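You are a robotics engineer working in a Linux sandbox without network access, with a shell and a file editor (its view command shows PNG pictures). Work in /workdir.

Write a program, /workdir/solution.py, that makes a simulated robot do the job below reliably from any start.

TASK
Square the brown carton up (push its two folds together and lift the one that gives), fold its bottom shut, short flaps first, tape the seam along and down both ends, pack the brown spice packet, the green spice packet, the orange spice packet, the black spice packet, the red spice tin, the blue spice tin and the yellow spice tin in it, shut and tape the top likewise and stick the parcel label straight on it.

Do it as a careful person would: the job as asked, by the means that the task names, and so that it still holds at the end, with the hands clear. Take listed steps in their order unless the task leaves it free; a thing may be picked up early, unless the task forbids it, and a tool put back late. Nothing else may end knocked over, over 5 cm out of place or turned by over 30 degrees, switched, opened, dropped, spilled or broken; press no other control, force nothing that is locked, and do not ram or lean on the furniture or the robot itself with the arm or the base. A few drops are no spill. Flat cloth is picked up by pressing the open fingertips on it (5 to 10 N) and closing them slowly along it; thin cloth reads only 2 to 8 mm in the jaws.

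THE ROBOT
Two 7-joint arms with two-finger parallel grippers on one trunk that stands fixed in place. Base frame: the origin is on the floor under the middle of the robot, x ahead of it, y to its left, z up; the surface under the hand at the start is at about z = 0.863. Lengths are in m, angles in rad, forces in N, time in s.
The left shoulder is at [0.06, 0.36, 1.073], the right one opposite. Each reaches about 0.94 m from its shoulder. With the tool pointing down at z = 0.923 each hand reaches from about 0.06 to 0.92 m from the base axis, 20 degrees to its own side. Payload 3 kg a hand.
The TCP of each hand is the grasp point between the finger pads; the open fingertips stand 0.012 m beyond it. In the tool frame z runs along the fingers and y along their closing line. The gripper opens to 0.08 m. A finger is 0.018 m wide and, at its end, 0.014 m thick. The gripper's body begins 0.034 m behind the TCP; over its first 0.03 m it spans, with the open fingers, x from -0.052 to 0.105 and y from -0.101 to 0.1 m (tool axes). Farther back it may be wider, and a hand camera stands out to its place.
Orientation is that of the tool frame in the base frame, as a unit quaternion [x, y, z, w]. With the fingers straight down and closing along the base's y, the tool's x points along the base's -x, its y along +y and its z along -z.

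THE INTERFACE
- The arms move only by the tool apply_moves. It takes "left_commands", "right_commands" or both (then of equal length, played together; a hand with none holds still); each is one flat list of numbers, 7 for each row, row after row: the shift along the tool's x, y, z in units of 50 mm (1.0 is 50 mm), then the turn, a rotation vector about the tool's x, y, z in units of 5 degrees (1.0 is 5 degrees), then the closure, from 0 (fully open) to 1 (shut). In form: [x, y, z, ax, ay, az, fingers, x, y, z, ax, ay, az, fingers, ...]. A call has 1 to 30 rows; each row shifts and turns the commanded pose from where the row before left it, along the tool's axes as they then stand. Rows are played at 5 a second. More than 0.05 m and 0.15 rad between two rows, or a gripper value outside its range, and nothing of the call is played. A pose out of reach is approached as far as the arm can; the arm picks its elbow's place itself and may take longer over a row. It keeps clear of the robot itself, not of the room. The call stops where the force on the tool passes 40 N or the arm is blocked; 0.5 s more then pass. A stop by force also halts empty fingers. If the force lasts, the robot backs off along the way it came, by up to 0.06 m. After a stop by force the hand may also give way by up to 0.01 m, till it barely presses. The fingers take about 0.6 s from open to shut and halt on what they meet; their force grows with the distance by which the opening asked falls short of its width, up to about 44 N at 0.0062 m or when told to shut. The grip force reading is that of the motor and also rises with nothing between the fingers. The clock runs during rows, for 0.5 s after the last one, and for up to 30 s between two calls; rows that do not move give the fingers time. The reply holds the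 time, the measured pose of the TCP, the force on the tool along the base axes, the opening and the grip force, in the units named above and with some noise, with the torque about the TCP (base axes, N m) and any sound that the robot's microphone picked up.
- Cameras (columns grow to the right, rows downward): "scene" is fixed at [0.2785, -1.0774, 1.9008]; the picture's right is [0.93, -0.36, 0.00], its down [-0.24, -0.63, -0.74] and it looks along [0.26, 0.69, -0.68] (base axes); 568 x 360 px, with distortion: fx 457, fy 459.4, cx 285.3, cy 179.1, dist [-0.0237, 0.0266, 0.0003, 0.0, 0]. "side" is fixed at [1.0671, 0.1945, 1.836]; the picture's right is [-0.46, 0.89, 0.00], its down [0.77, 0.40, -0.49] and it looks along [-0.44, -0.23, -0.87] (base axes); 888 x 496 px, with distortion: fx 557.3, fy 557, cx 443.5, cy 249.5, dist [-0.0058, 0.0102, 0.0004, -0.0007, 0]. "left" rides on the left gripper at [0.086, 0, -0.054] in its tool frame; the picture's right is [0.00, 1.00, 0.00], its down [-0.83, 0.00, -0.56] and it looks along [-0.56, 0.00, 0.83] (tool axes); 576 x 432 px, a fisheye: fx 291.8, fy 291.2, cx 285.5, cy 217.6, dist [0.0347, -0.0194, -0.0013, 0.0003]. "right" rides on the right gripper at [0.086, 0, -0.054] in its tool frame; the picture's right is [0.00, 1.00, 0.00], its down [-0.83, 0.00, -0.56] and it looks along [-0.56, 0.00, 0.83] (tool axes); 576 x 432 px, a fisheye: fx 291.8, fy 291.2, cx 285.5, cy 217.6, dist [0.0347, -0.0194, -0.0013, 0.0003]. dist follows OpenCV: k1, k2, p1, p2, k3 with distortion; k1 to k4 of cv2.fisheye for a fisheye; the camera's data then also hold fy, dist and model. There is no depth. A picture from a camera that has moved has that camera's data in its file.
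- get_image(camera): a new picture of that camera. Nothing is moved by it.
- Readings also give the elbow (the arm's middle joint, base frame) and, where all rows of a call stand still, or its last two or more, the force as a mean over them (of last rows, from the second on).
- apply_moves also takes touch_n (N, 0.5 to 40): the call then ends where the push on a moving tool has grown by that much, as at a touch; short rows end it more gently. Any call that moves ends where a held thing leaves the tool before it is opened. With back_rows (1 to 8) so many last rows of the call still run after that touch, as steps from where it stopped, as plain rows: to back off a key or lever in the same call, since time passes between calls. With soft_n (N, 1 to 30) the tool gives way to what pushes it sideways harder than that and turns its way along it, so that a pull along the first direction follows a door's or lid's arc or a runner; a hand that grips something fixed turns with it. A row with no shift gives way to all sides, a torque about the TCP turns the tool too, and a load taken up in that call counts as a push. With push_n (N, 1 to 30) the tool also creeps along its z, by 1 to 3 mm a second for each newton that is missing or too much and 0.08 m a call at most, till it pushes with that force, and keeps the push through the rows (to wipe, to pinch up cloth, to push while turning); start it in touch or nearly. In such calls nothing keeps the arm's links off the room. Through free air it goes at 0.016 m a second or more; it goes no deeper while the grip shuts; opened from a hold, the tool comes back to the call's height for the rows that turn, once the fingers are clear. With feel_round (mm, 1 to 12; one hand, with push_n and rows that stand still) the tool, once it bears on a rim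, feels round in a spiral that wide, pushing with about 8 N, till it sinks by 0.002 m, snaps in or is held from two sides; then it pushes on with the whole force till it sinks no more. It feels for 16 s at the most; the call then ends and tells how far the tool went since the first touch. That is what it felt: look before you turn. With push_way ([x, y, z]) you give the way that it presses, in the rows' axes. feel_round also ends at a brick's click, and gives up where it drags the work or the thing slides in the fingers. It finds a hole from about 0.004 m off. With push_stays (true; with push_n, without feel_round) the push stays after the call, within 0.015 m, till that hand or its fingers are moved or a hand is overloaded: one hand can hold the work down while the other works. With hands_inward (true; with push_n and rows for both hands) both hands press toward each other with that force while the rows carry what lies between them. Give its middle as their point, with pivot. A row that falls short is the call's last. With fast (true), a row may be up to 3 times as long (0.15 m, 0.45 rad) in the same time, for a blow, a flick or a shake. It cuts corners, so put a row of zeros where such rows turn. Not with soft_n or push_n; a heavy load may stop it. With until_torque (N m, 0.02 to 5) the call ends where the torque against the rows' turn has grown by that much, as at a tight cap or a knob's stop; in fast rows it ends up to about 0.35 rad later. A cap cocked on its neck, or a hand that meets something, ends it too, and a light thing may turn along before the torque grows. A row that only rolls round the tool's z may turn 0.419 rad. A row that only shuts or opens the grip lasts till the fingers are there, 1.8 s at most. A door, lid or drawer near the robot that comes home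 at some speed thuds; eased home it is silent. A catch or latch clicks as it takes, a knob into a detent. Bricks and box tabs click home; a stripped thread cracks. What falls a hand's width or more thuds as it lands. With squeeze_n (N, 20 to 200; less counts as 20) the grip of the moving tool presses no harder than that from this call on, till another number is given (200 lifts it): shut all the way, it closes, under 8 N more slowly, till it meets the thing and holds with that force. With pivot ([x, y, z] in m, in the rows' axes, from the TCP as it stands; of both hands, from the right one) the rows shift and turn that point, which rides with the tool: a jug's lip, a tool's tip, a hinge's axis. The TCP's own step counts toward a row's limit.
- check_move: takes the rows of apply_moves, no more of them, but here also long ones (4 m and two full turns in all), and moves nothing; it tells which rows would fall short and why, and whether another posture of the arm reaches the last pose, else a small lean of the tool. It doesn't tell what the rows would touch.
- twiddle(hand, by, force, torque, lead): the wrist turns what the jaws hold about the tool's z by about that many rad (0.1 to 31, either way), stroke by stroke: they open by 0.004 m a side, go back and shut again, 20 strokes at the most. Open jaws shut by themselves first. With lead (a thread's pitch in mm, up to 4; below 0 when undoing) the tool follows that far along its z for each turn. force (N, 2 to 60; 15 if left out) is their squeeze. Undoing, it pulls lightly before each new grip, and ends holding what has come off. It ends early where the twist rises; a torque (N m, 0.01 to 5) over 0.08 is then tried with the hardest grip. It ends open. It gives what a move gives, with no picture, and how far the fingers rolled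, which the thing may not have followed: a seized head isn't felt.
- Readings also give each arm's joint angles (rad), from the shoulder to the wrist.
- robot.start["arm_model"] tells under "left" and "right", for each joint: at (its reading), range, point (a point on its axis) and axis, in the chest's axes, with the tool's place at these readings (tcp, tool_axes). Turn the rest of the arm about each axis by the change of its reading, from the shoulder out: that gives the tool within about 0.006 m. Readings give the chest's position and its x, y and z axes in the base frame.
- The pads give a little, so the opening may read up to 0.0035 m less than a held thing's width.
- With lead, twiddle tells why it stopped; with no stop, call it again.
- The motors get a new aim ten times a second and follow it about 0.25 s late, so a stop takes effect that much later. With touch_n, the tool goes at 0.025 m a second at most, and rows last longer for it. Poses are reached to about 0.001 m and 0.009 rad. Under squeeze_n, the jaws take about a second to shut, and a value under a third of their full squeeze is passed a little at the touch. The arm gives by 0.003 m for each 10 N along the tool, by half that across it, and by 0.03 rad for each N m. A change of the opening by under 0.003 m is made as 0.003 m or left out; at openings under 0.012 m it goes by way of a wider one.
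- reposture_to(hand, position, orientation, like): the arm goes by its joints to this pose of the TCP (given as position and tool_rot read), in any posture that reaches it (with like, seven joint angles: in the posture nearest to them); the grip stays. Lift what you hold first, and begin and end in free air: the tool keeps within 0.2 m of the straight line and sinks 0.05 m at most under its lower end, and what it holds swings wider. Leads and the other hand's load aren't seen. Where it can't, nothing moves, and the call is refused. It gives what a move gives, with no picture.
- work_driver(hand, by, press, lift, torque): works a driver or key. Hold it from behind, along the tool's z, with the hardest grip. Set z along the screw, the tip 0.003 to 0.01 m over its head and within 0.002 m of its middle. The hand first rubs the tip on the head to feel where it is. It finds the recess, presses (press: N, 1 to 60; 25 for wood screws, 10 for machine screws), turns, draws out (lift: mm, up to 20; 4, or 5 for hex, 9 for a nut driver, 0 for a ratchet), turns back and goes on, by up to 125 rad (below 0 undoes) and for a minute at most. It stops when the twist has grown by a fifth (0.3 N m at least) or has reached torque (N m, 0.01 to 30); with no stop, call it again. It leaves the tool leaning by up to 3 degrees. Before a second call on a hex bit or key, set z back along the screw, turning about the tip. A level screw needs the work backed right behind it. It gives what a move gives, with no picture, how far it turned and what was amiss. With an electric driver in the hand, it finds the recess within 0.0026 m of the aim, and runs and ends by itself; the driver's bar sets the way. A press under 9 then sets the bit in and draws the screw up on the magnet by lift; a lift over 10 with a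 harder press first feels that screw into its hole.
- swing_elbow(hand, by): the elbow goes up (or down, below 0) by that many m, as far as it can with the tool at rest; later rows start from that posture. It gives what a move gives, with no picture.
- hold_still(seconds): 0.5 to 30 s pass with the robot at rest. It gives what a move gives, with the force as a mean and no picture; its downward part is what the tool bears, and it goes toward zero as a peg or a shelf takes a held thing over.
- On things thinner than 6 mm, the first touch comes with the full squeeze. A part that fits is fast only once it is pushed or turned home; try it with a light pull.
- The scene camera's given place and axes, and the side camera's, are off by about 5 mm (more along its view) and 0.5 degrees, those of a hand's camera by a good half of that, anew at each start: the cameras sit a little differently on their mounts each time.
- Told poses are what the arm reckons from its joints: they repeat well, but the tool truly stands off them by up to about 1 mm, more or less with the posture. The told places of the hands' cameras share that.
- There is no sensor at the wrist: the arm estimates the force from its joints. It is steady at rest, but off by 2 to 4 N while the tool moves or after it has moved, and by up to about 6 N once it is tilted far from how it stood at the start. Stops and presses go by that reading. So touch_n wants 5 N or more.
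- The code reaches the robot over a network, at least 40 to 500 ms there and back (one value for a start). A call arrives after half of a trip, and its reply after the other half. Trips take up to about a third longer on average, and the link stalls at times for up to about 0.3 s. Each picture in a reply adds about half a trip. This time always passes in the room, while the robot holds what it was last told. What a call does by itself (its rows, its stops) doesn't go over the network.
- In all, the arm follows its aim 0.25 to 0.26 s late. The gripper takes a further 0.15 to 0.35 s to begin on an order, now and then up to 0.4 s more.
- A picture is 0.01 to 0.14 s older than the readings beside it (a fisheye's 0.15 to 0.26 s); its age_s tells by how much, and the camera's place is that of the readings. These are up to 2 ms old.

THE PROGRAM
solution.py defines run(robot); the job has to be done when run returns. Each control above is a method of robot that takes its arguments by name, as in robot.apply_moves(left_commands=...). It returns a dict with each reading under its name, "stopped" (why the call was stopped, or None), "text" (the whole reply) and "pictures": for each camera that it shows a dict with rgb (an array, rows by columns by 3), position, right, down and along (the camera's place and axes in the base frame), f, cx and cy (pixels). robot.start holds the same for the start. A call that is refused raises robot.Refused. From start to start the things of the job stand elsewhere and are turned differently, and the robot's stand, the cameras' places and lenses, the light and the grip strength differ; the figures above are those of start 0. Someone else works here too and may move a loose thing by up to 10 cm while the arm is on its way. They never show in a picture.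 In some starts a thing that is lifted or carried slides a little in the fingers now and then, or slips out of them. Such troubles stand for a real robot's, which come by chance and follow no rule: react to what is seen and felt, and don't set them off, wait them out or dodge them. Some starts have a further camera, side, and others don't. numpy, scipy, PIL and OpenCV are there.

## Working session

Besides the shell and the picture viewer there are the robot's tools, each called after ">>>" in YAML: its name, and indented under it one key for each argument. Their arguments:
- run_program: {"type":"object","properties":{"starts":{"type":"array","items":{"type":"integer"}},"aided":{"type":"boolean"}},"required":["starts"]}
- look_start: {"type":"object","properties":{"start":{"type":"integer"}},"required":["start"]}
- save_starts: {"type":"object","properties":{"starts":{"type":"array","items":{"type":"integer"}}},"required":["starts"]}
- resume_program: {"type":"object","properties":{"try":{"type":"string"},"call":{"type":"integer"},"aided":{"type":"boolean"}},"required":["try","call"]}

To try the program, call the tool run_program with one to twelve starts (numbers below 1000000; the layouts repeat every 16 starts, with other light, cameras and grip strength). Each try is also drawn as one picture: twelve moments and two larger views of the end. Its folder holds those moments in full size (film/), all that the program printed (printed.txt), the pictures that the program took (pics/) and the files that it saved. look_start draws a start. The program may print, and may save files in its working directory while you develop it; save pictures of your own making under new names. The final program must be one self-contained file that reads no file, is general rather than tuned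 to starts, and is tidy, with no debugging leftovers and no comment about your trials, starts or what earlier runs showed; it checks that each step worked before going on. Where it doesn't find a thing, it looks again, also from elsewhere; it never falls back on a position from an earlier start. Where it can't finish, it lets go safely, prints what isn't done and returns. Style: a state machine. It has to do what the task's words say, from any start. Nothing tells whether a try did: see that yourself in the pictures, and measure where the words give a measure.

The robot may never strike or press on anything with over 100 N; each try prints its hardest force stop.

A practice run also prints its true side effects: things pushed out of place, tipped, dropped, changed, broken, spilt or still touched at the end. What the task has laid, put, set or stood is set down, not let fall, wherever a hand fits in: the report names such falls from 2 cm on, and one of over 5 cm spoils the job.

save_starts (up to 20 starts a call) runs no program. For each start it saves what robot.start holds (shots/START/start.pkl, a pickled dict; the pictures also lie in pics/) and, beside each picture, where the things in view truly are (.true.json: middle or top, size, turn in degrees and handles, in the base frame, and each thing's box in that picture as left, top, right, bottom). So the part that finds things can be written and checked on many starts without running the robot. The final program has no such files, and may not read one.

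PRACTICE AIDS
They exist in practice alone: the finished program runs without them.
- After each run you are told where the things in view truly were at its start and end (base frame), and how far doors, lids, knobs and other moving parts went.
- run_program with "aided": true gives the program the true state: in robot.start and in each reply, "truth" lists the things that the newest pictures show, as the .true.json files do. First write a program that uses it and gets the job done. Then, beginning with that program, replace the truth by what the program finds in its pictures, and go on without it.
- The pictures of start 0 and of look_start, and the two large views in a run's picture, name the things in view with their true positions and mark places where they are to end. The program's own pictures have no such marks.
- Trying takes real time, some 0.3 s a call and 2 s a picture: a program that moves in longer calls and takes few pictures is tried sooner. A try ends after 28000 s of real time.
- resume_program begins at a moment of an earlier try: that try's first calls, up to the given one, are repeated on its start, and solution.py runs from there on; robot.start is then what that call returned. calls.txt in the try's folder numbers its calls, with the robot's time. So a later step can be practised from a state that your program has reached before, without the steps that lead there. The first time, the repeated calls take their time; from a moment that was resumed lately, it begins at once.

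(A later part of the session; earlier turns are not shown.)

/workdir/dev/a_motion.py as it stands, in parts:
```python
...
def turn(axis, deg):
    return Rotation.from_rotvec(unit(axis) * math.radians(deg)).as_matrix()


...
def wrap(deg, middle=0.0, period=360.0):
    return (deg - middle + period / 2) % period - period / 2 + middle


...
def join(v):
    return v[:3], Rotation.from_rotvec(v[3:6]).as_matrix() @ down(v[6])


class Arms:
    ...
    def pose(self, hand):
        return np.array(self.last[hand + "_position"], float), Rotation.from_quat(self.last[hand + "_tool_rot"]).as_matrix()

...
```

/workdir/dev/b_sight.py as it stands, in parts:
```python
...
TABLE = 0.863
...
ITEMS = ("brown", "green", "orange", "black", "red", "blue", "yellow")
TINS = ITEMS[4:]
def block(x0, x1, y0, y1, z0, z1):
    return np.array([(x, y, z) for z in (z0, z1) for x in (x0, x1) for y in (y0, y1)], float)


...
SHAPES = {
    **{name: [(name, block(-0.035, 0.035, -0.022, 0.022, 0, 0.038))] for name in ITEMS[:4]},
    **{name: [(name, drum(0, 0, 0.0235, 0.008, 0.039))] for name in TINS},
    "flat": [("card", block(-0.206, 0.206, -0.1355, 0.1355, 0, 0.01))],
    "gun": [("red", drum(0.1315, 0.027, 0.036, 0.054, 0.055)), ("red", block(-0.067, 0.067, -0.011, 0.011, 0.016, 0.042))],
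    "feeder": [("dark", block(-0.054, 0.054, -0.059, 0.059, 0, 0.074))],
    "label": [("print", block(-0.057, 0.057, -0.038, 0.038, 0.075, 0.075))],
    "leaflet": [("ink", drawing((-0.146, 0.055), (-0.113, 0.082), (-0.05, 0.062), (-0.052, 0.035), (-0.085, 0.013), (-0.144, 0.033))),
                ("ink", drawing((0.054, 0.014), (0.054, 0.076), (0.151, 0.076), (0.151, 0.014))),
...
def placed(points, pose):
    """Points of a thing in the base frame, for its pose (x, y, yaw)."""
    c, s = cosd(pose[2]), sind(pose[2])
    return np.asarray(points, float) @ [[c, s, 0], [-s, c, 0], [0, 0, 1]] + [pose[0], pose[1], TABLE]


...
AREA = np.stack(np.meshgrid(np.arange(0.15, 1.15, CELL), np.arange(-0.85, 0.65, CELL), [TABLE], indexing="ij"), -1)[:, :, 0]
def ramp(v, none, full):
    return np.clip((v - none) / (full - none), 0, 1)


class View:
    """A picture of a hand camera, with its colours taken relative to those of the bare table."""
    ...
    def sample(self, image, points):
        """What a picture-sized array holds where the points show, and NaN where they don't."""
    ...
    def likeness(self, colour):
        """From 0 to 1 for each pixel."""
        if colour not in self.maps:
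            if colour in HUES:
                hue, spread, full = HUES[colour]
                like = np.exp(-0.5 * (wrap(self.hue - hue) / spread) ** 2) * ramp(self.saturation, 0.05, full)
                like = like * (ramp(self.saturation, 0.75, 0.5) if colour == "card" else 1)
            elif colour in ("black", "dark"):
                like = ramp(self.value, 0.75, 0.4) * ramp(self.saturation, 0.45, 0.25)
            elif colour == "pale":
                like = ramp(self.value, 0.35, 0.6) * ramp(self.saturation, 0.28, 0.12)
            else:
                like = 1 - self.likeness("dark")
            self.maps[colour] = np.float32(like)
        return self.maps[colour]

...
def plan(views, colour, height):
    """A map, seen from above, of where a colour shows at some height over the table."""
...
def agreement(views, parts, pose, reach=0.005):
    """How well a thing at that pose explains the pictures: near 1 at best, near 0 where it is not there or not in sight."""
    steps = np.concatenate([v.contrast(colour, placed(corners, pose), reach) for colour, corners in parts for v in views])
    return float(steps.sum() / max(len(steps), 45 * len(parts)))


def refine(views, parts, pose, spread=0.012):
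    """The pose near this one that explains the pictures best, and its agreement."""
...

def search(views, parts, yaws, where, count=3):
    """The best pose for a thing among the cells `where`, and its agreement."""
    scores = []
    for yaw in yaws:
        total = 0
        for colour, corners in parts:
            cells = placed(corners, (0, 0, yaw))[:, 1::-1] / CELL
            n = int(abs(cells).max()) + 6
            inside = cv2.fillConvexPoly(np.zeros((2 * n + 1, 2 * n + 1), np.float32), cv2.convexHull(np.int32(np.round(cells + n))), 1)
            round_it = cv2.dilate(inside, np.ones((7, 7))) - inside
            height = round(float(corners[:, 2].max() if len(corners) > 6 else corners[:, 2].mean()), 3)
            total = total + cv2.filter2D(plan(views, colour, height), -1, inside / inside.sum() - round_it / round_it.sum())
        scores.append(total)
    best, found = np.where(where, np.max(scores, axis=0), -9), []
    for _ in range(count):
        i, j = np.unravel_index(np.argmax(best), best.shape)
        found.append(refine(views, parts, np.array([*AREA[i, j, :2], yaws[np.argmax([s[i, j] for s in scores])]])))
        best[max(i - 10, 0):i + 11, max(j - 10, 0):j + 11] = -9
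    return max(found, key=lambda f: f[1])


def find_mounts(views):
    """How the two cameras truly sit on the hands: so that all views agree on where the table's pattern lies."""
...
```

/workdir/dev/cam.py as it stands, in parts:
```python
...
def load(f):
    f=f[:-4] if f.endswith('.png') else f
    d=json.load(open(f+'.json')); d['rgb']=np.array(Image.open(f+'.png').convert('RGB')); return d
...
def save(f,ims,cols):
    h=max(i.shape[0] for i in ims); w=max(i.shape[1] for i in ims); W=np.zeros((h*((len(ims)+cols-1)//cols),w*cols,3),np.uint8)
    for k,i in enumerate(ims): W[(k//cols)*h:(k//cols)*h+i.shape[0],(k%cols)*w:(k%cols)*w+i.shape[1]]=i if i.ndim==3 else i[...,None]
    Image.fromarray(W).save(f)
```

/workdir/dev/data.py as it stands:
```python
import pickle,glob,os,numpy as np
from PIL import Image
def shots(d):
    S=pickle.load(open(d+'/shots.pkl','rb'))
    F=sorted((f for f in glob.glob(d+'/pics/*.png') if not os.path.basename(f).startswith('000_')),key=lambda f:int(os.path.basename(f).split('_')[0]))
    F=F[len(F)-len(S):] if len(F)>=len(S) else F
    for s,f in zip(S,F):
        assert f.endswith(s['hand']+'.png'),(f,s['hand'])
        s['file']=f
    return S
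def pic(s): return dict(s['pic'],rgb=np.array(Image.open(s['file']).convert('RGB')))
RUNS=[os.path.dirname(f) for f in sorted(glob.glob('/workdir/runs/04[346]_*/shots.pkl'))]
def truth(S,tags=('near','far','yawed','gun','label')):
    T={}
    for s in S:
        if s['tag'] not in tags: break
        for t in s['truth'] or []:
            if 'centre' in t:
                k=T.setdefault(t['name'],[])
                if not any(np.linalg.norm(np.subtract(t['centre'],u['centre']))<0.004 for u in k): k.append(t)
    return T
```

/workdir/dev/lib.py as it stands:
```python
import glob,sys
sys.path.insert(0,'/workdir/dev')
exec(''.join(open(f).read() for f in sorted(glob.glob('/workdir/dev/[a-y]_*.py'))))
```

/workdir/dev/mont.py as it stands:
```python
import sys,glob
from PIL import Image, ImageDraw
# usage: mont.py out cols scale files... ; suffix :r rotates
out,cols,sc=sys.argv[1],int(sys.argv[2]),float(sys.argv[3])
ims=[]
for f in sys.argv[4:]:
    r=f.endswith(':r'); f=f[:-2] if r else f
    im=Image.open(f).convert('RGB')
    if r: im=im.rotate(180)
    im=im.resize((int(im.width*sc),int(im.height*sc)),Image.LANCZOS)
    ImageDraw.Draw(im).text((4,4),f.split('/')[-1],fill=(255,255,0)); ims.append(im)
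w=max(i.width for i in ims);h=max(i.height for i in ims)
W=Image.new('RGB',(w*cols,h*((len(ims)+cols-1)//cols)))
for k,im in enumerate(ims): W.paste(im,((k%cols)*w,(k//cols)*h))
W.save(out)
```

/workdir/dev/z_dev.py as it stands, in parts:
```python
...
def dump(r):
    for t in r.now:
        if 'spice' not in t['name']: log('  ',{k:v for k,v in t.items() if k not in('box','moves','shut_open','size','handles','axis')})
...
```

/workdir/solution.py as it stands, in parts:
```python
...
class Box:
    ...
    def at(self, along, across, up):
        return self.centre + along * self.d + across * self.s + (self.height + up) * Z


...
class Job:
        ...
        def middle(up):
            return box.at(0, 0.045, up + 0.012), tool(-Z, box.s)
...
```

```bash
cd /workdir
python3 - <<'E'
import re
s=open('/workdir/dev/b_sight.py').read()
s=s.replace('''    "feeder": [("dark", block(-0.054, 0.054, -0.059, 0.059, 0, 0.074))],
    "label": [("print", block(-0.057, 0.057, -0.038, 0.038, 0.075, 0.075))],
''','''    "feeder": [("dark", block(-0.028, 0.08, -0.059, 0.059, 0, 0.074)), ("print", block(-0.057, 0.057, -0.038, 0.038, 0.075, 0.075))],
''')
s+='''

def open_table(views):
    """The cells that are in sight and have bare table round them."""
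    sights = sum(~np.isnan(v.sample(v.value, AREA)) for v in views)
    return (sights >= min(2, len(views))) & (cv2.blur(plan(views, "pale", 0.0), (35, 35)) > 0.25) & (AREA[..., 0] > 0.24)


def slotted_end(views, pose):
    """The flat carton's pose, turned so that its x runs from the narrow upper wall to the wide one."""
    slots = np.array([(-0.033, y, 0.009) for y in np.linspace(0.06, 0.125, 8) for y in (y, -y)])

    def shade(yaw):
        across = placed(slots, (*pose[:2], yaw)) + np.linspace(-0.008, 0.008, 9)[:, None, None] * (turn(Z, yaw) @ X)
        values = np.hstack([v.sample(v.value, across) for v in views])
        return np.nanmean(values.min(0) / values.max(0))
    return np.array([*pose[:2], wrap(min((pose[2], pose[2] + 180), key=shade), -90)])
'''
open('/workdir/dev/b_sight.py','w').write(s)
E
cat > dev/c_room.py <<'E'


# ---------------------------------------------------------------- room to move

# The bulk of a thing: upright boxes with rounded corners, as (x0, x1, y0, y1, top, radius) in its own axes.
BULK = {
    **{name: [(-0.035, 0.035, -0.022, 0.022, 0.038, 0)] for name in ITEMS[:4]},
    **{name: [(-0.024, 0.024, -0.024, 0.024, 0.039, 0.024)] for name in TINS},
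    "gun": [(-0.067, 0.09, -0.012, 0.012, 0.044, 0), (0.0785, 0.1845, -0.026, 0.08, 0.055, 0.053), (0.16, 0.25, -0.046, 0.004, 0.056, 0.012)],
    "feeder": [(-0.028, 0.08, -0.059, 0.059, 0.076, 0), (-0.057, 0.057, -0.038, 0.038, 0.076, 0)],
    "leaflet": [(h / 2 - 0.02, 0.19, -0.21, 0.21, h, 0) for h in np.linspace(0.038, 0.266, 7)],
    "flat": [(-0.206, 0.206, -0.1355, 0.1355, 0.01, 0)],
    "open": [(-0.127, 0.127, -0.092, 0.092, 0.192, 0)],
}


def distance(points, bulk, pose):
    """From each point to a thing of that bulk and pose; below zero inside it. Poses may be given as arrays."""
    c, s = np.cos(np.radians(pose[2])), np.sin(np.radians(pose[2]))
    dx, dy = points[..., 0] - pose[0], points[..., 1] - pose[1]
    x, y, least = c * dx + s * dy, c * dy - s * dx, np.inf
    for x0, x1, y0, y1, top, radius in bulk:
        u, v = abs(x - (x0 + x1) / 2) - (x1 - x0) / 2 + radius, abs(y - (y0 + y1) / 2) - (y1 - y0) / 2 + radius
        beside = np.hypot(np.maximum(u, 0), np.maximum(v, 0)) + np.minimum(np.maximum(u, v), 0) - radius
        least = np.minimum(least, np.maximum(beside, points[..., 2] - TABLE - top))
    return least
E
cat > v/t4.py <<'E'
exec(open('/workdir/dev/lib.py').read())
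import data,time,pickle
def err(p,c,yaw,per=360): return '(%2.0f,%2.0f,%s)'%((p[0]-c[0])*1e3,(p[1]-c[1])*1e3,'%.1f'%wrap(p[2]-yaw,0,per) if yaw is not None else '')
OUT={}
for d in data.RUNS:
    S=data.shots(d); T=data.truth(S); V=[View(data.pic(s),s['hand'],0.08,np.zeros(6)) for s in S if s['tag'] in('near','far','yawed')]
    t0=time.time(); o='%s/%d'%(d[-2:],len(V)); find_mounts(V); W=open_table(V); at={}
    p,a=search(V,SHAPES['flat'],range(0,180,6),AREA[...,0]>0.3,1); p=slotted_end(V,p); at['flat']=p
    c=T['brown carton'][0]; o+=' flat%s%.2f'%(err(p,np.array(c['centre'])+0.085*turn(Z,c['yaw'])@X,c['yaw']),a)
    p,a=search(V,SHAPES['gun'],range(0,360,10),W); at['gun']=p
    if 'red tape gun' in T: c=T['red tape gun'][0]; o+=' gun%s%.2f'%(err(p,np.array(c['centre'])-turn(Z,c['yaw'])@[0.097,0.017,0],c['yaw']),a)
    c=T['parcel label'][0]
    p,a=search(V,SHAPES['feeder'],range(-45,46,10),W&(AREA[...,1]<0)); o+=' lab%s%.2f'%(err(p,c['centre'],c['yaw']+90),a); at['feeder']=p
    p,a=search(V,SHAPES['leaflet'],range(-40,41,5),AREA[...,0]>0.6); o+=' leaf(%.3f,%.3f,%.0f)%.2f'%(*p,a); at['leaflet']=p
    for n,p in at.items(): W=W&(distance(AREA,BULK[n],p)>0.01)
    o+='\n    '
    for n in ITEMS:
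        p,a=search(V,SHAPES[n],[0] if n in TINS else range(0,180,20),W); at[n]=p
        c=min(T['spice tin' if n in TINS else 'spice packet'],key=lambda t:np.hypot(*(p[:2]-t['centre'][:2])))
        o+=' %s%s%.2f'%(n[:3],err(p,c['centre'],None if n in TINS else c['yaw'],180),a)
    print(o,'%.0fs'%(time.time()-t0),flush=True)
    OUT[int(d[-2:])%16]=at
pickle.dump(OUT,open('/workdir/v/layouts.pkl','wb'))
E
python3 v/t4.py 2>&1 | tail -40
```

```text
16/4 flat( 0, 2,0.6)0.48 gun( 4, 2,0.2)0.46 lab( 5, 4,0.3)0.29 leaf(0.853,-0.060,21)0.48
     bro(-0, 5,1.0)0.34 gre(-1, 7,1.1)0.46 ora(-0, 4,1.3)0.33 bla(-3, 6,0.8)0.49 red(-4, 5,)0.34 blu(-3, 6,)0.20 yel(-2, 4,)0.45 5s
17/4 flat( 2,-4,0.1)0.47 gun( 3,-1,-0.1)0.60 lab(-38,151,-71.0)0.08 leaf(0.933,-0.065,2)0.49
     bro( 2,-1,-1.5)0.36 gre( 1,-1,-0.6)0.49 ora( 1,-1,-0.6)0.39 bla(-211,287,67.3)0.39 red( 0, 0,)0.21 blu( 0,-1,)0.34 yel( 0,-0,)0.39 5s
18/4 flat( 3,-4,1.1)0.43 gun( 4,-2,0.4)0.54 lab( 3,-1,-0.4)0.29 leaf(0.844,-0.134,-2)0.46
     bro( 2,-1,-2.2)0.35 gre( 2,-2,2.4)0.41 ora( 1,-1,-0.3)0.36 bla(-415,-8,63.0)0.42 red( 1,-0,)0.39 blu(-0,-2,)0.33 yel( 1,-1,)0.46 5s
19/4 flat(-4,-2,0.4)0.48 gun( 2,-2,0.6)0.52 lab( 3,-0,-0.5)0.36 leaf(0.882,0.049,-7)0.46
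     bro(-1, 0,0.4)0.47 gre(-2, 1,-0.1)0.46 ora(-3, 1,-1.5)0.35 bla(-3, 2,0.9)0.59 red(-4, 2,)0.41 blu(-3, 1,)0.36 yel(-2, 2,)0.44 5s
20/4 flat( 1,-4,0.5)0.46 gun( 4,-2,0.7)0.50 lab( 3, 0,-0.3)0.35 leaf(0.908,-0.007,-8)0.23
     bro(-0, 0,-0.5)0.29 gre(-1, 0,0.4)0.47 ora( 0,-0,1.2)0.31 bla(-8,-11,-35.1)0.24 red(-2, 2,)0.30 blu(-1,-1,)0.35 yel(-1,-0,)0.37 5s
22/4 flat(-1,-2,-0.1)0.46 gun( 5,-2,-0.1)0.52 lab( 7,-1,-0.3)0.36 leaf(0.833,-0.044,2)0.49
     bro(-0, 1,0.3)0.47 gre(-2,-2,-0.6)0.57 ora(-0, 1,-0.9)0.34 bla(-2, 0,1.0)0.41 red(-1,-1,)0.35 blu(-2, 0,)0.27 yel(-1,-1,)0.44 5s
24/4 flat(-3,-4,0.1)0.45 gun(-2,-1,0.1)0.51 lab(-2,-1,0.4)0.36 leaf(0.687,-0.502,28)0.13
     bro(-6,-1,-0.2)0.49 gre(-7,-1,0.9)0.45 ora(-6,-2,0.4)0.36 bla(-476,-45,64.2)0.39 red(-7,-4,)0.32 blu(-8,-0,)0.30 yel(-7,-2,)0.45 5s
37/6 flat(-4,-1,0.3)0.38 gun( 2, 1,-0.3)0.57 lab( 1,-0,-0.5)0.32 leaf(0.806,-0.065,-9)0.40
     bro(-0,-1,0.8)0.32 gre(-0, 0,0.3)0.46 ora( 0, 0,-0.8)0.39 bla(-14,-12,87.4)0.26 red( 1,-0,)0.32 blu(-0,-1,)0.38 yel(-0, 0,)0.52 6s
39/6 flat( 1,-4,0.3)0.42 gun( 2, 1,0.1)0.51 lab( 0, 2,-0.6)0.36 leaf(0.855,-0.001,-6)0.44
     bro( 1, 0,-1.6)0.39 gre( 1,-0,1.0)0.45 ora( 0, 1,0.8)0.30 bla(-3,-18,-89.6)0.21 red( 0, 0,)0.33 blu(-1, 2,)0.32 yel( 0,-1,)0.43 6s
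41/6 flat(-4,-1,-0.0)0.37 gun( 1, 0,-0.3)0.53 lab( 1, 1,-0.8)0.33 leaf(0.851,0.046,-2)0.40
     bro( 0,-1,-1.0)0.37 gre(-1,-1,1.3)0.38 ora(-0,-0,-0.1)0.38 bla(-1,-1,1.0)0.47 red(-0, 0,)0.35 blu(-1,-1,)0.30 yel(-1,-1,)0.47 6s
42/6 flat( 1,-2,0.7)0.45 gun( 3,-1,0.4)0.55 lab( 4,-0,-0.4)0.35 leaf(0.920,0.038,11)0.38
     bro(-1, 1,0.5)0.43 gre( 0, 2,-0.6)0.39 ora( 0, 3,-0.5)0.42 bla(-0, 2,1.5)0.58 red(-2, 2,)0.29 blu(-0, 3,)0.40 yel(-1, 2,)0.36 6s
43/6 flat(-2,-5,0.2)0.42 gun( 0, 2,-0.6)0.53 lab(-1, 1,-0.2)0.36 leaf(0.849,-0.001,14)0.43
     bro( 1,-1,-0.8)0.34 gre(-0,-0,-0.3)0.50 ora(-1,-1,-0.4)0.34 bla(-0,-1,0.5)0.49 red(-1,-2,)0.22 blu(-1,-1,)0.32 yel(-1,-0,)0.44 6s
44/6 flat(-0,-4,0.6)0.41 gun( 1, 1,-0.4)0.48 lab( 0, 2,-0.3)0.33 leaf(0.840,0.021,-17)0.39
     bro( 1,-1,-1.5)0.40 gre(-0,-1,-0.0)0.47 ora(-1,-1,-0.5)0.40 bla(-1,-2,0.2)0.45 red(-1, 1,)0.24 blu(-0,-2,)0.36 yel(-0,-1,)0.41 7s
45/6 flat( 1,-4,0.6)0.43 gun( 1,-1,0.4)0.56 lab( 1, 1,-0.5)0.34 leaf(0.954,0.031,2)0.38
     bro( 2, 1,-0.7)0.38 gre( 0, 1,-0.2)0.43 ora( 0, 1,-0.6)0.39 bla( 0, 1,-0.2)0.49 red(-1,-0,)0.34 blu(-1, 2,)0.26 yel( 0, 1,)0.41 6s
46/2 flat( 3,-5,0.6)0.46 lab(180,90,-67.4)0.08 leaf(0.874,-0.098,-6)0.21
     bro( 0,-3,0.0)0.43 gre( 1,-2,-0.4)0.42 ora(-1,-4,-0.4)0.27 bla(-201,258,-34.5)0.27 red(-2,-3,)0.28 blu(-2,-3,)0.30 yel(-2,-4,)0.33 3s
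47/6 flat(-1,-0,-0.4)0.39 gun(-0, 2,-0.2)0.53 lab(-1, 5,-0.5)0.30 leaf(0.994,-0.051,7)0.30
     bro( 2, 1,-1.2)0.37 gre(-0, 3,0.7)0.53 ora( 2, 4,0.2)0.35 bla(-414,48,-30.9)0.16 red(-3,-0,)0.26 blu(-1, 1,)0.32 yel(-2, 1,)0.54 6s
```

```bash
cd /workdir && cat > v/t5.py <<'E'
exec(open('/workdir/dev/lib.py').read())
import data,cam
ims=[]
for d in data.RUNS:
    if d[-2:] not in('37','39','47','20'): continue
    S=data.shots(d); V=[View(data.pic(s),s['hand'],0.08,np.zeros(6)) for s in S if s['tag'] in('near','far','yawed')]
    T=data.truth(S); W=open_table(V)
    m=plan(V,'black',0.038); pl=plan(V,'pale',0.0)
    im=np.dstack([m,pl*0.6,W*0.4])[::-1,::-1]; ims.append(cv2.resize(np.uint8(im*255),None,fx=1.5,fy=1.5))
    print(d[-2:],[(np.round(t['centre'][:2],2).tolist(),t['yaw']) for t in T['spice packet']])
cam.save('v/m.png',ims,2)
E
python3 v/t5.py; python3 dev/mont.py v/m2.png 2 1 runs/046_start37/pics/002_left.png:r runs/046_start37/pics/006_left.png:r runs/046_start47/pics/006_left.png:r runs/046_start47/pics/009_left.png:r
```

```text
20 [([0.58, 0.19], -63.0), ([0.53, 0.3], 166.0), ([0.74, 0.24], -49.0), ([0.83, 0.34], 168.0)]
37 [([0.54, 0.23], -160.0), ([0.58, 0.37], -21.0), ([0.8, 0.2], -88.0), ([0.77, 0.38], 91.0)]
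39 [([0.71, 0.3], -91.0), ([0.89, 0.27], 27.0), ([0.77, 0.42], 178.0), ([0.66, 0.41], -151.0)]
47 [([0.81, 0.26], -168.0), ([0.69, 0.4], -150.0), ([0.86, 0.39], 54.0), ([0.92, 0.27], 106.0)]Traceback (most recent call last):
  File "/workdir/dev/mont.py", line 8, in <module>
    im=Image.open(f).convert('RGB')
       ~~~~~~~~~~^^^
    fp = builtins.open(filename, "rb")
FileNotFoundError: [Errno 2] No such file or directory: 'runs/046_start47/pics/006_left.png'
```

View /workdir/v/m.png

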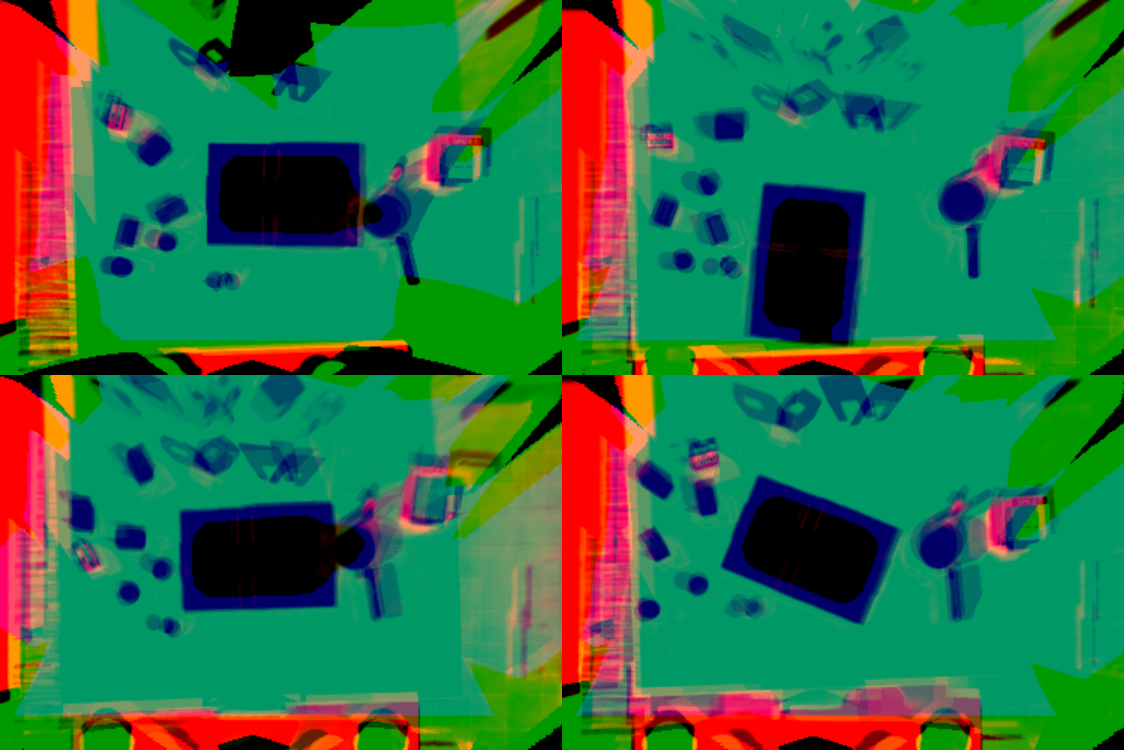

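View /workdir/v/m2.png

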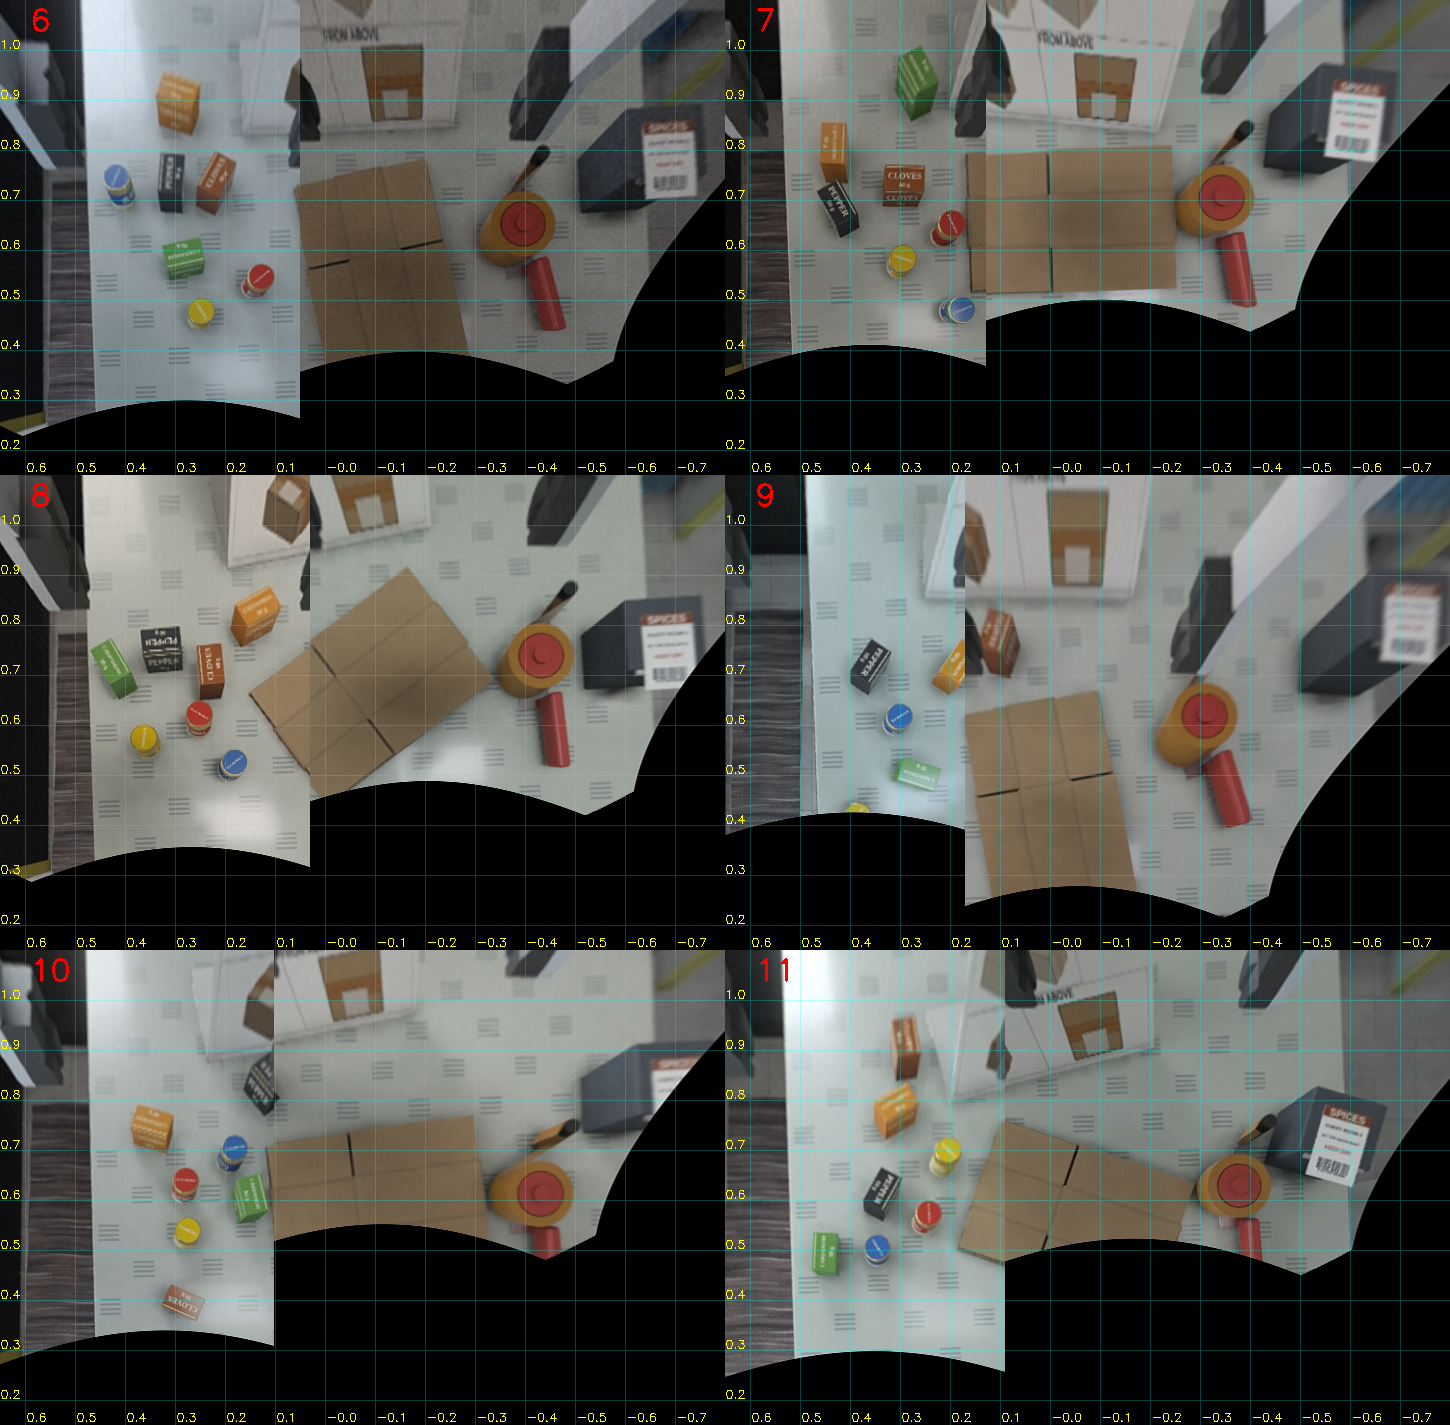

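```bash
cd /workdir && python3 - <<'E'
s=open('/workdir/dev/b_sight.py').read()
a=s.index('def open_table'); b=s.index('def slotted_end')
s=s[:a]+'''def table_edges(views):
    """The x of the table's near edge and the y of its left edge."""
    pale = np.max([np.nan_to_num(v.sample(v.likeness("pale"), AREA)) for v in views], axis=0) > 0.9
    x, y = AREA[:, 0, 0], AREA[0, :, 1]
    near = x[(pale[:, abs(y - 0.05) < 0.3].mean(1) < 0.3) & (x < 0.34)]
    left = y[(pale[abs(x - 0.55) < 0.22].mean(0) < 0.3) & (y > 0.3)]
    return max(near, default=0.25), min(left, default=0.5)


'''+s[b:]
s=s.replace('''        found.append(refine(views, parts, np.array([*AREA[i, j, :2], yaws[np.argmax([s[i, j] for s in scores])]])))
''','''        starts = [np.array([*AREA[i, j, :2], yaw]) for yaw in yaws]
        found.append(refine(views, parts, max(starts, key=lambda pose: agreement(views, parts, pose, 0.012))))
''')
s=s.replace('''                like = ramp(self.value, 0.75, 0.4) * ramp(self.saturation, 0.45, 0.25)
''','''                like = ramp(self.value, 0.75, 0.4) * ramp(self.saturation, 0.45, 0.25)
                like = cv2.morphologyEx(like, cv2.MORPH_CLOSE, np.ones((7, 7))) if colour == "black" else like
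''')
open('/workdir/dev/b_sight.py','w').write(s)
s=open('/workdir/v/t4.py').read()
s=s.replace("W=open_table(V); at={}","near,left=table_edges(V); o+=' e%.2f,%.2f'%(near,left); W=(AREA[...,0]>near+0.03)&(AREA[...,1]<left-0.025); at={}")
s=s.replace("OUT[int(d[-2:])%16]=at","OUT[int(d[-2:])%16]=(at,near,left)")
s=s.replace("    o+='\\n    '\n","")
s=s.replace("o+=' %s%s%.2f'%(n[:3]","if n=='black' or a<0.25: o+=' %s%s%.2f'%(n[:3]").replace("o+=' flat%s%.2f'%(err(p,np.array(c['centre'])+0.085*turn(Z,c['yaw'])@X,c['yaw']),a)","0")
open('/workdir/v/t4.py','w').write(s)
E
python3 v/t4.py 2>&1 | tail -40
```

```text
16/4 e0.20,0.49 gun( 4, 2,0.2)0.46 lab( 5, 4,0.3)0.29 leaf(0.853,-0.060,21)0.48 bla(-3, 5,0.8)0.52 blu(-3, 6,)0.20 5s
17/4 e0.23,0.40 gun( 3,-1,-0.1)0.60 lab( 2, 0,-0.3)0.27 leaf(0.934,-0.065,2)0.49 bla( 1,-2,-0.4)0.41 red( 0, 0,)0.21 5s
18/4 e0.23,0.43 gun( 4,-2,0.4)0.54 lab( 3,-1,-0.4)0.29 leaf(0.844,-0.134,-2)0.46 bla(17,-713,-34.8)0.11 5s
19/4 e0.23,0.53 gun( 2,-2,0.6)0.52 lab( 3,-0,-0.5)0.36 leaf(0.882,0.049,-7)0.46 bla(-3, 2,0.9)0.59 5s
20/4 e0.20,0.48 gun( 4,-2,0.7)0.50 lab( 3, 0,-0.3)0.35 leaf(0.895,-0.001,-15)0.50 bla(-380,-598,-24.5)0.63 5s
22/4 e0.20,0.48 gun( 5,-2,-0.1)0.52 lab( 7,-1,-0.3)0.36 leaf(0.833,-0.044,2)0.49 bla(-2,-1,1.0)0.44 5s
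24/4 e0.22,0.47 gun(-2,-1,0.1)0.51 lab(-2,-1,0.4)0.36 leaf(0.687,-0.502,28)0.13 bla(-8,-3,-0.1)0.45 5s
37/6 e0.20,0.49 gun( 2, 1,-0.3)0.57 lab( 1,-0,-0.5)0.32 leaf(0.806,-0.065,-9)0.40 bla(-1, 1,-1.0)0.54 7s
39/6 e0.23,0.63 gun( 2, 1,0.1)0.51 lab( 0, 2,-0.6)0.36 leaf(0.855,-0.001,-6)0.44 bla( 1,-2,0.3)0.45 7s
41/6 e0.20,0.55 gun( 1, 0,-0.3)0.53 lab( 1, 1,-0.8)0.33 leaf(0.850,0.046,-2)0.40 bla(-1,-2,1.0)0.48 7s
42/6 e0.20,0.50 gun( 3,-1,0.4)0.55 lab(256,-75,2.6)0.02 leaf(0.920,0.038,11)0.38 bla(-0, 2,1.7)0.58 7s
43/6 e0.23,0.52 gun( 0, 2,-0.6)0.53 lab(-1, 1,-0.2)0.36 leaf(0.849,-0.000,14)0.43 bla(-0,-0,0.7)0.50 red(-1,-2,)0.22 7s
44/6 e0.20,0.52 gun( 1, 1,-0.4)0.48 lab( 0, 2,-0.3)0.33 leaf(0.840,0.021,-17)0.39 bla(-1,-1,0.1)0.49 red(-1, 1,)0.24 8s
45/6 e0.23,0.50 gun( 1,-1,0.4)0.56 lab( 1, 1,-0.5)0.34 leaf(0.954,0.031,2)0.38 bla( 0, 0,-0.1)0.51 7s
46/2 e0.23,0.52 lab( 1,-2,-1.2)0.28 leaf(0.872,-0.098,-5)0.22 bla(-1,-4,-2.0)0.30 3s
47/6 e0.23,0.50 gun(-0, 2,-0.2)0.53 lab(-1, 5,-0.5)0.30 leaf(0.994,-0.050,7)0.30 bla( 2, 2,0.8)0.49 7s
```

```bash
cd /workdir && python3 - <<'E'
s=open('/workdir/dev/b_sight.py').read()
s=s.replace('''def search(views, parts, yaws, where, count=3):
    """The best pose for a thing among the cells `where`, and its agreement."""''','''def search(views, parts, yaws, where):
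    """The best pose for a thing among the cells `where`, and its agreement."""''')
s=s.replace('''    for _ in range(count):
        i, j =''','''    while len(found) < (2 if any(a > 0.25 for _, a in found) else 8):
        i, j =''')
open('/workdir/dev/b_sight.py','w').write(s)
s=open('/workdir/v/t4.py').read()
s=s.replace(",AREA[...,0]>0.3,1)",",AREA[...,0]>0.3)").replace("W=(AREA[...,0]>near+0.03)","W=(AREA[...,0]>near+0.06)").replace("    for n,p in at.items(): W=","    W=W&(AREA[...,1]>-0.3)\n    for n,p in at.items(): W=")
open('/workdir/v/t4.py','w').write(s)
E
python3 v/t4.py 2>&1 | cut -c1-130 | awk '{print $1,$2,$(NF-3),$(NF-2),$(NF-1),$NF}' >/dev/null; python3 - <<'E'
import pickle,numpy as np
L=pickle.load(open('/workdir/v/layouts.pkl','rb'))
for k in sorted(L):
    at,near,left=L[k]; print(k,'%.2f %.2f'%(near,left),' '.join('%s(%.2f,%.2f,%.0f)'%(n[:3],*at[n]) for n in ('flat','gun','feeder','leaflet','black')), 'maxy %.2f'%max(at[n][1] for n in list(at)[4:]))
E
```

```text
0 0.20 0.49 fla(0.63,-0.12,-94) gun(0.64,-0.42,5) fee(0.67,-0.54,11) lea(0.85,-0.06,21) bla(0.61,0.36,16) maxy 0.38
1 0.23 0.40 fla(0.68,-0.19,-58) gun(0.46,-0.53,3) fee(0.77,-0.65,9) lea(0.93,-0.06,2) bla(0.78,0.15,82) maxy 0.30
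2 0.23 0.43 fla(0.69,-0.11,-89) gun(0.56,-0.45,9) fee(0.75,-0.59,1) lea(0.84,-0.13,-2) bla(0.63,0.36,26) maxy 0.36
3 0.23 0.53 fla(0.48,-0.10,-160) gun(0.52,-0.38,12) fee(0.70,-0.51,8) lea(0.88,0.05,-7) bla(0.76,0.35,144) maxy 0.45
4 0.20 0.48 fla(0.63,-0.11,-91) gun(0.44,-0.43,14) fee(0.69,-0.55,-3) lea(0.89,-0.00,-15) bla(0.83,0.34,168) maxy 0.34
5 0.20 0.49 fla(0.44,-0.00,-186) gun(0.47,-0.44,2) fee(0.69,-0.54,-6) lea(0.81,-0.07,-9) bla(0.77,0.39,90) maxy 0.39
6 0.20 0.48 fla(0.55,-0.11,-168) gun(0.50,-0.42,15) fee(0.71,-0.57,4) lea(0.83,-0.04,2) bla(0.71,0.31,-4) maxy 0.40
7 0.23 0.63 fla(0.66,-0.04,-88) gun(0.56,-0.35,10) fee(0.79,-0.48,-8) lea(0.86,-0.00,-6) bla(0.66,0.41,29) maxy 0.42
8 0.22 0.47 fla(0.67,-0.09,-53) gun(0.57,-0.43,6) fee(0.69,-0.57,3) lea(0.94,-0.00,11) bla(0.72,0.32,95) maxy 0.41
9 0.20 0.55 fla(0.43,0.00,-170) gun(0.44,-0.33,17) fee(0.68,-0.55,-5) lea(0.85,0.05,-2) bla(0.70,0.36,147) maxy 0.39
10 0.20 0.50 fla(0.60,-0.10,-82) gun(0.48,-0.41,5) fee(0.76,-0.56,3) lea(0.92,0.04,11) bla(0.81,0.13,41) maxy 0.35
11 0.23 0.52 fla(0.57,-0.05,-109) gun(0.49,-0.38,4) fee(0.68,-0.49,-16) lea(0.85,-0.00,14) bla(0.60,0.34,152) maxy 0.44
12 0.20 0.52 fla(0.59,-0.02,-100) gun(0.47,-0.35,-3) fee(0.67,-0.50,-3) lea(0.84,0.02,-17) bla(0.71,0.27,34) maxy 0.44
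13 0.23 0.50 fla(0.65,-0.10,-93) gun(0.51,-0.42,12) fee(0.69,-0.55,1) lea(0.95,0.03,2) bla(0.88,0.27,15) maxy 0.41
14 0.23 0.52 fla(0.65,-0.15,-79) gun(0.68,-0.47,-4) fee(0.68,-0.61,-0) lea(0.87,-0.10,-5) bla(0.70,0.31,65) maxy 0.31
15 0.23 0.50 fla(0.68,-0.01,-112) gun(0.55,-0.39,5) fee(0.72,-0.55,2) lea(0.99,-0.05,7) bla(0.93,0.27,107) maxy 0.41
```

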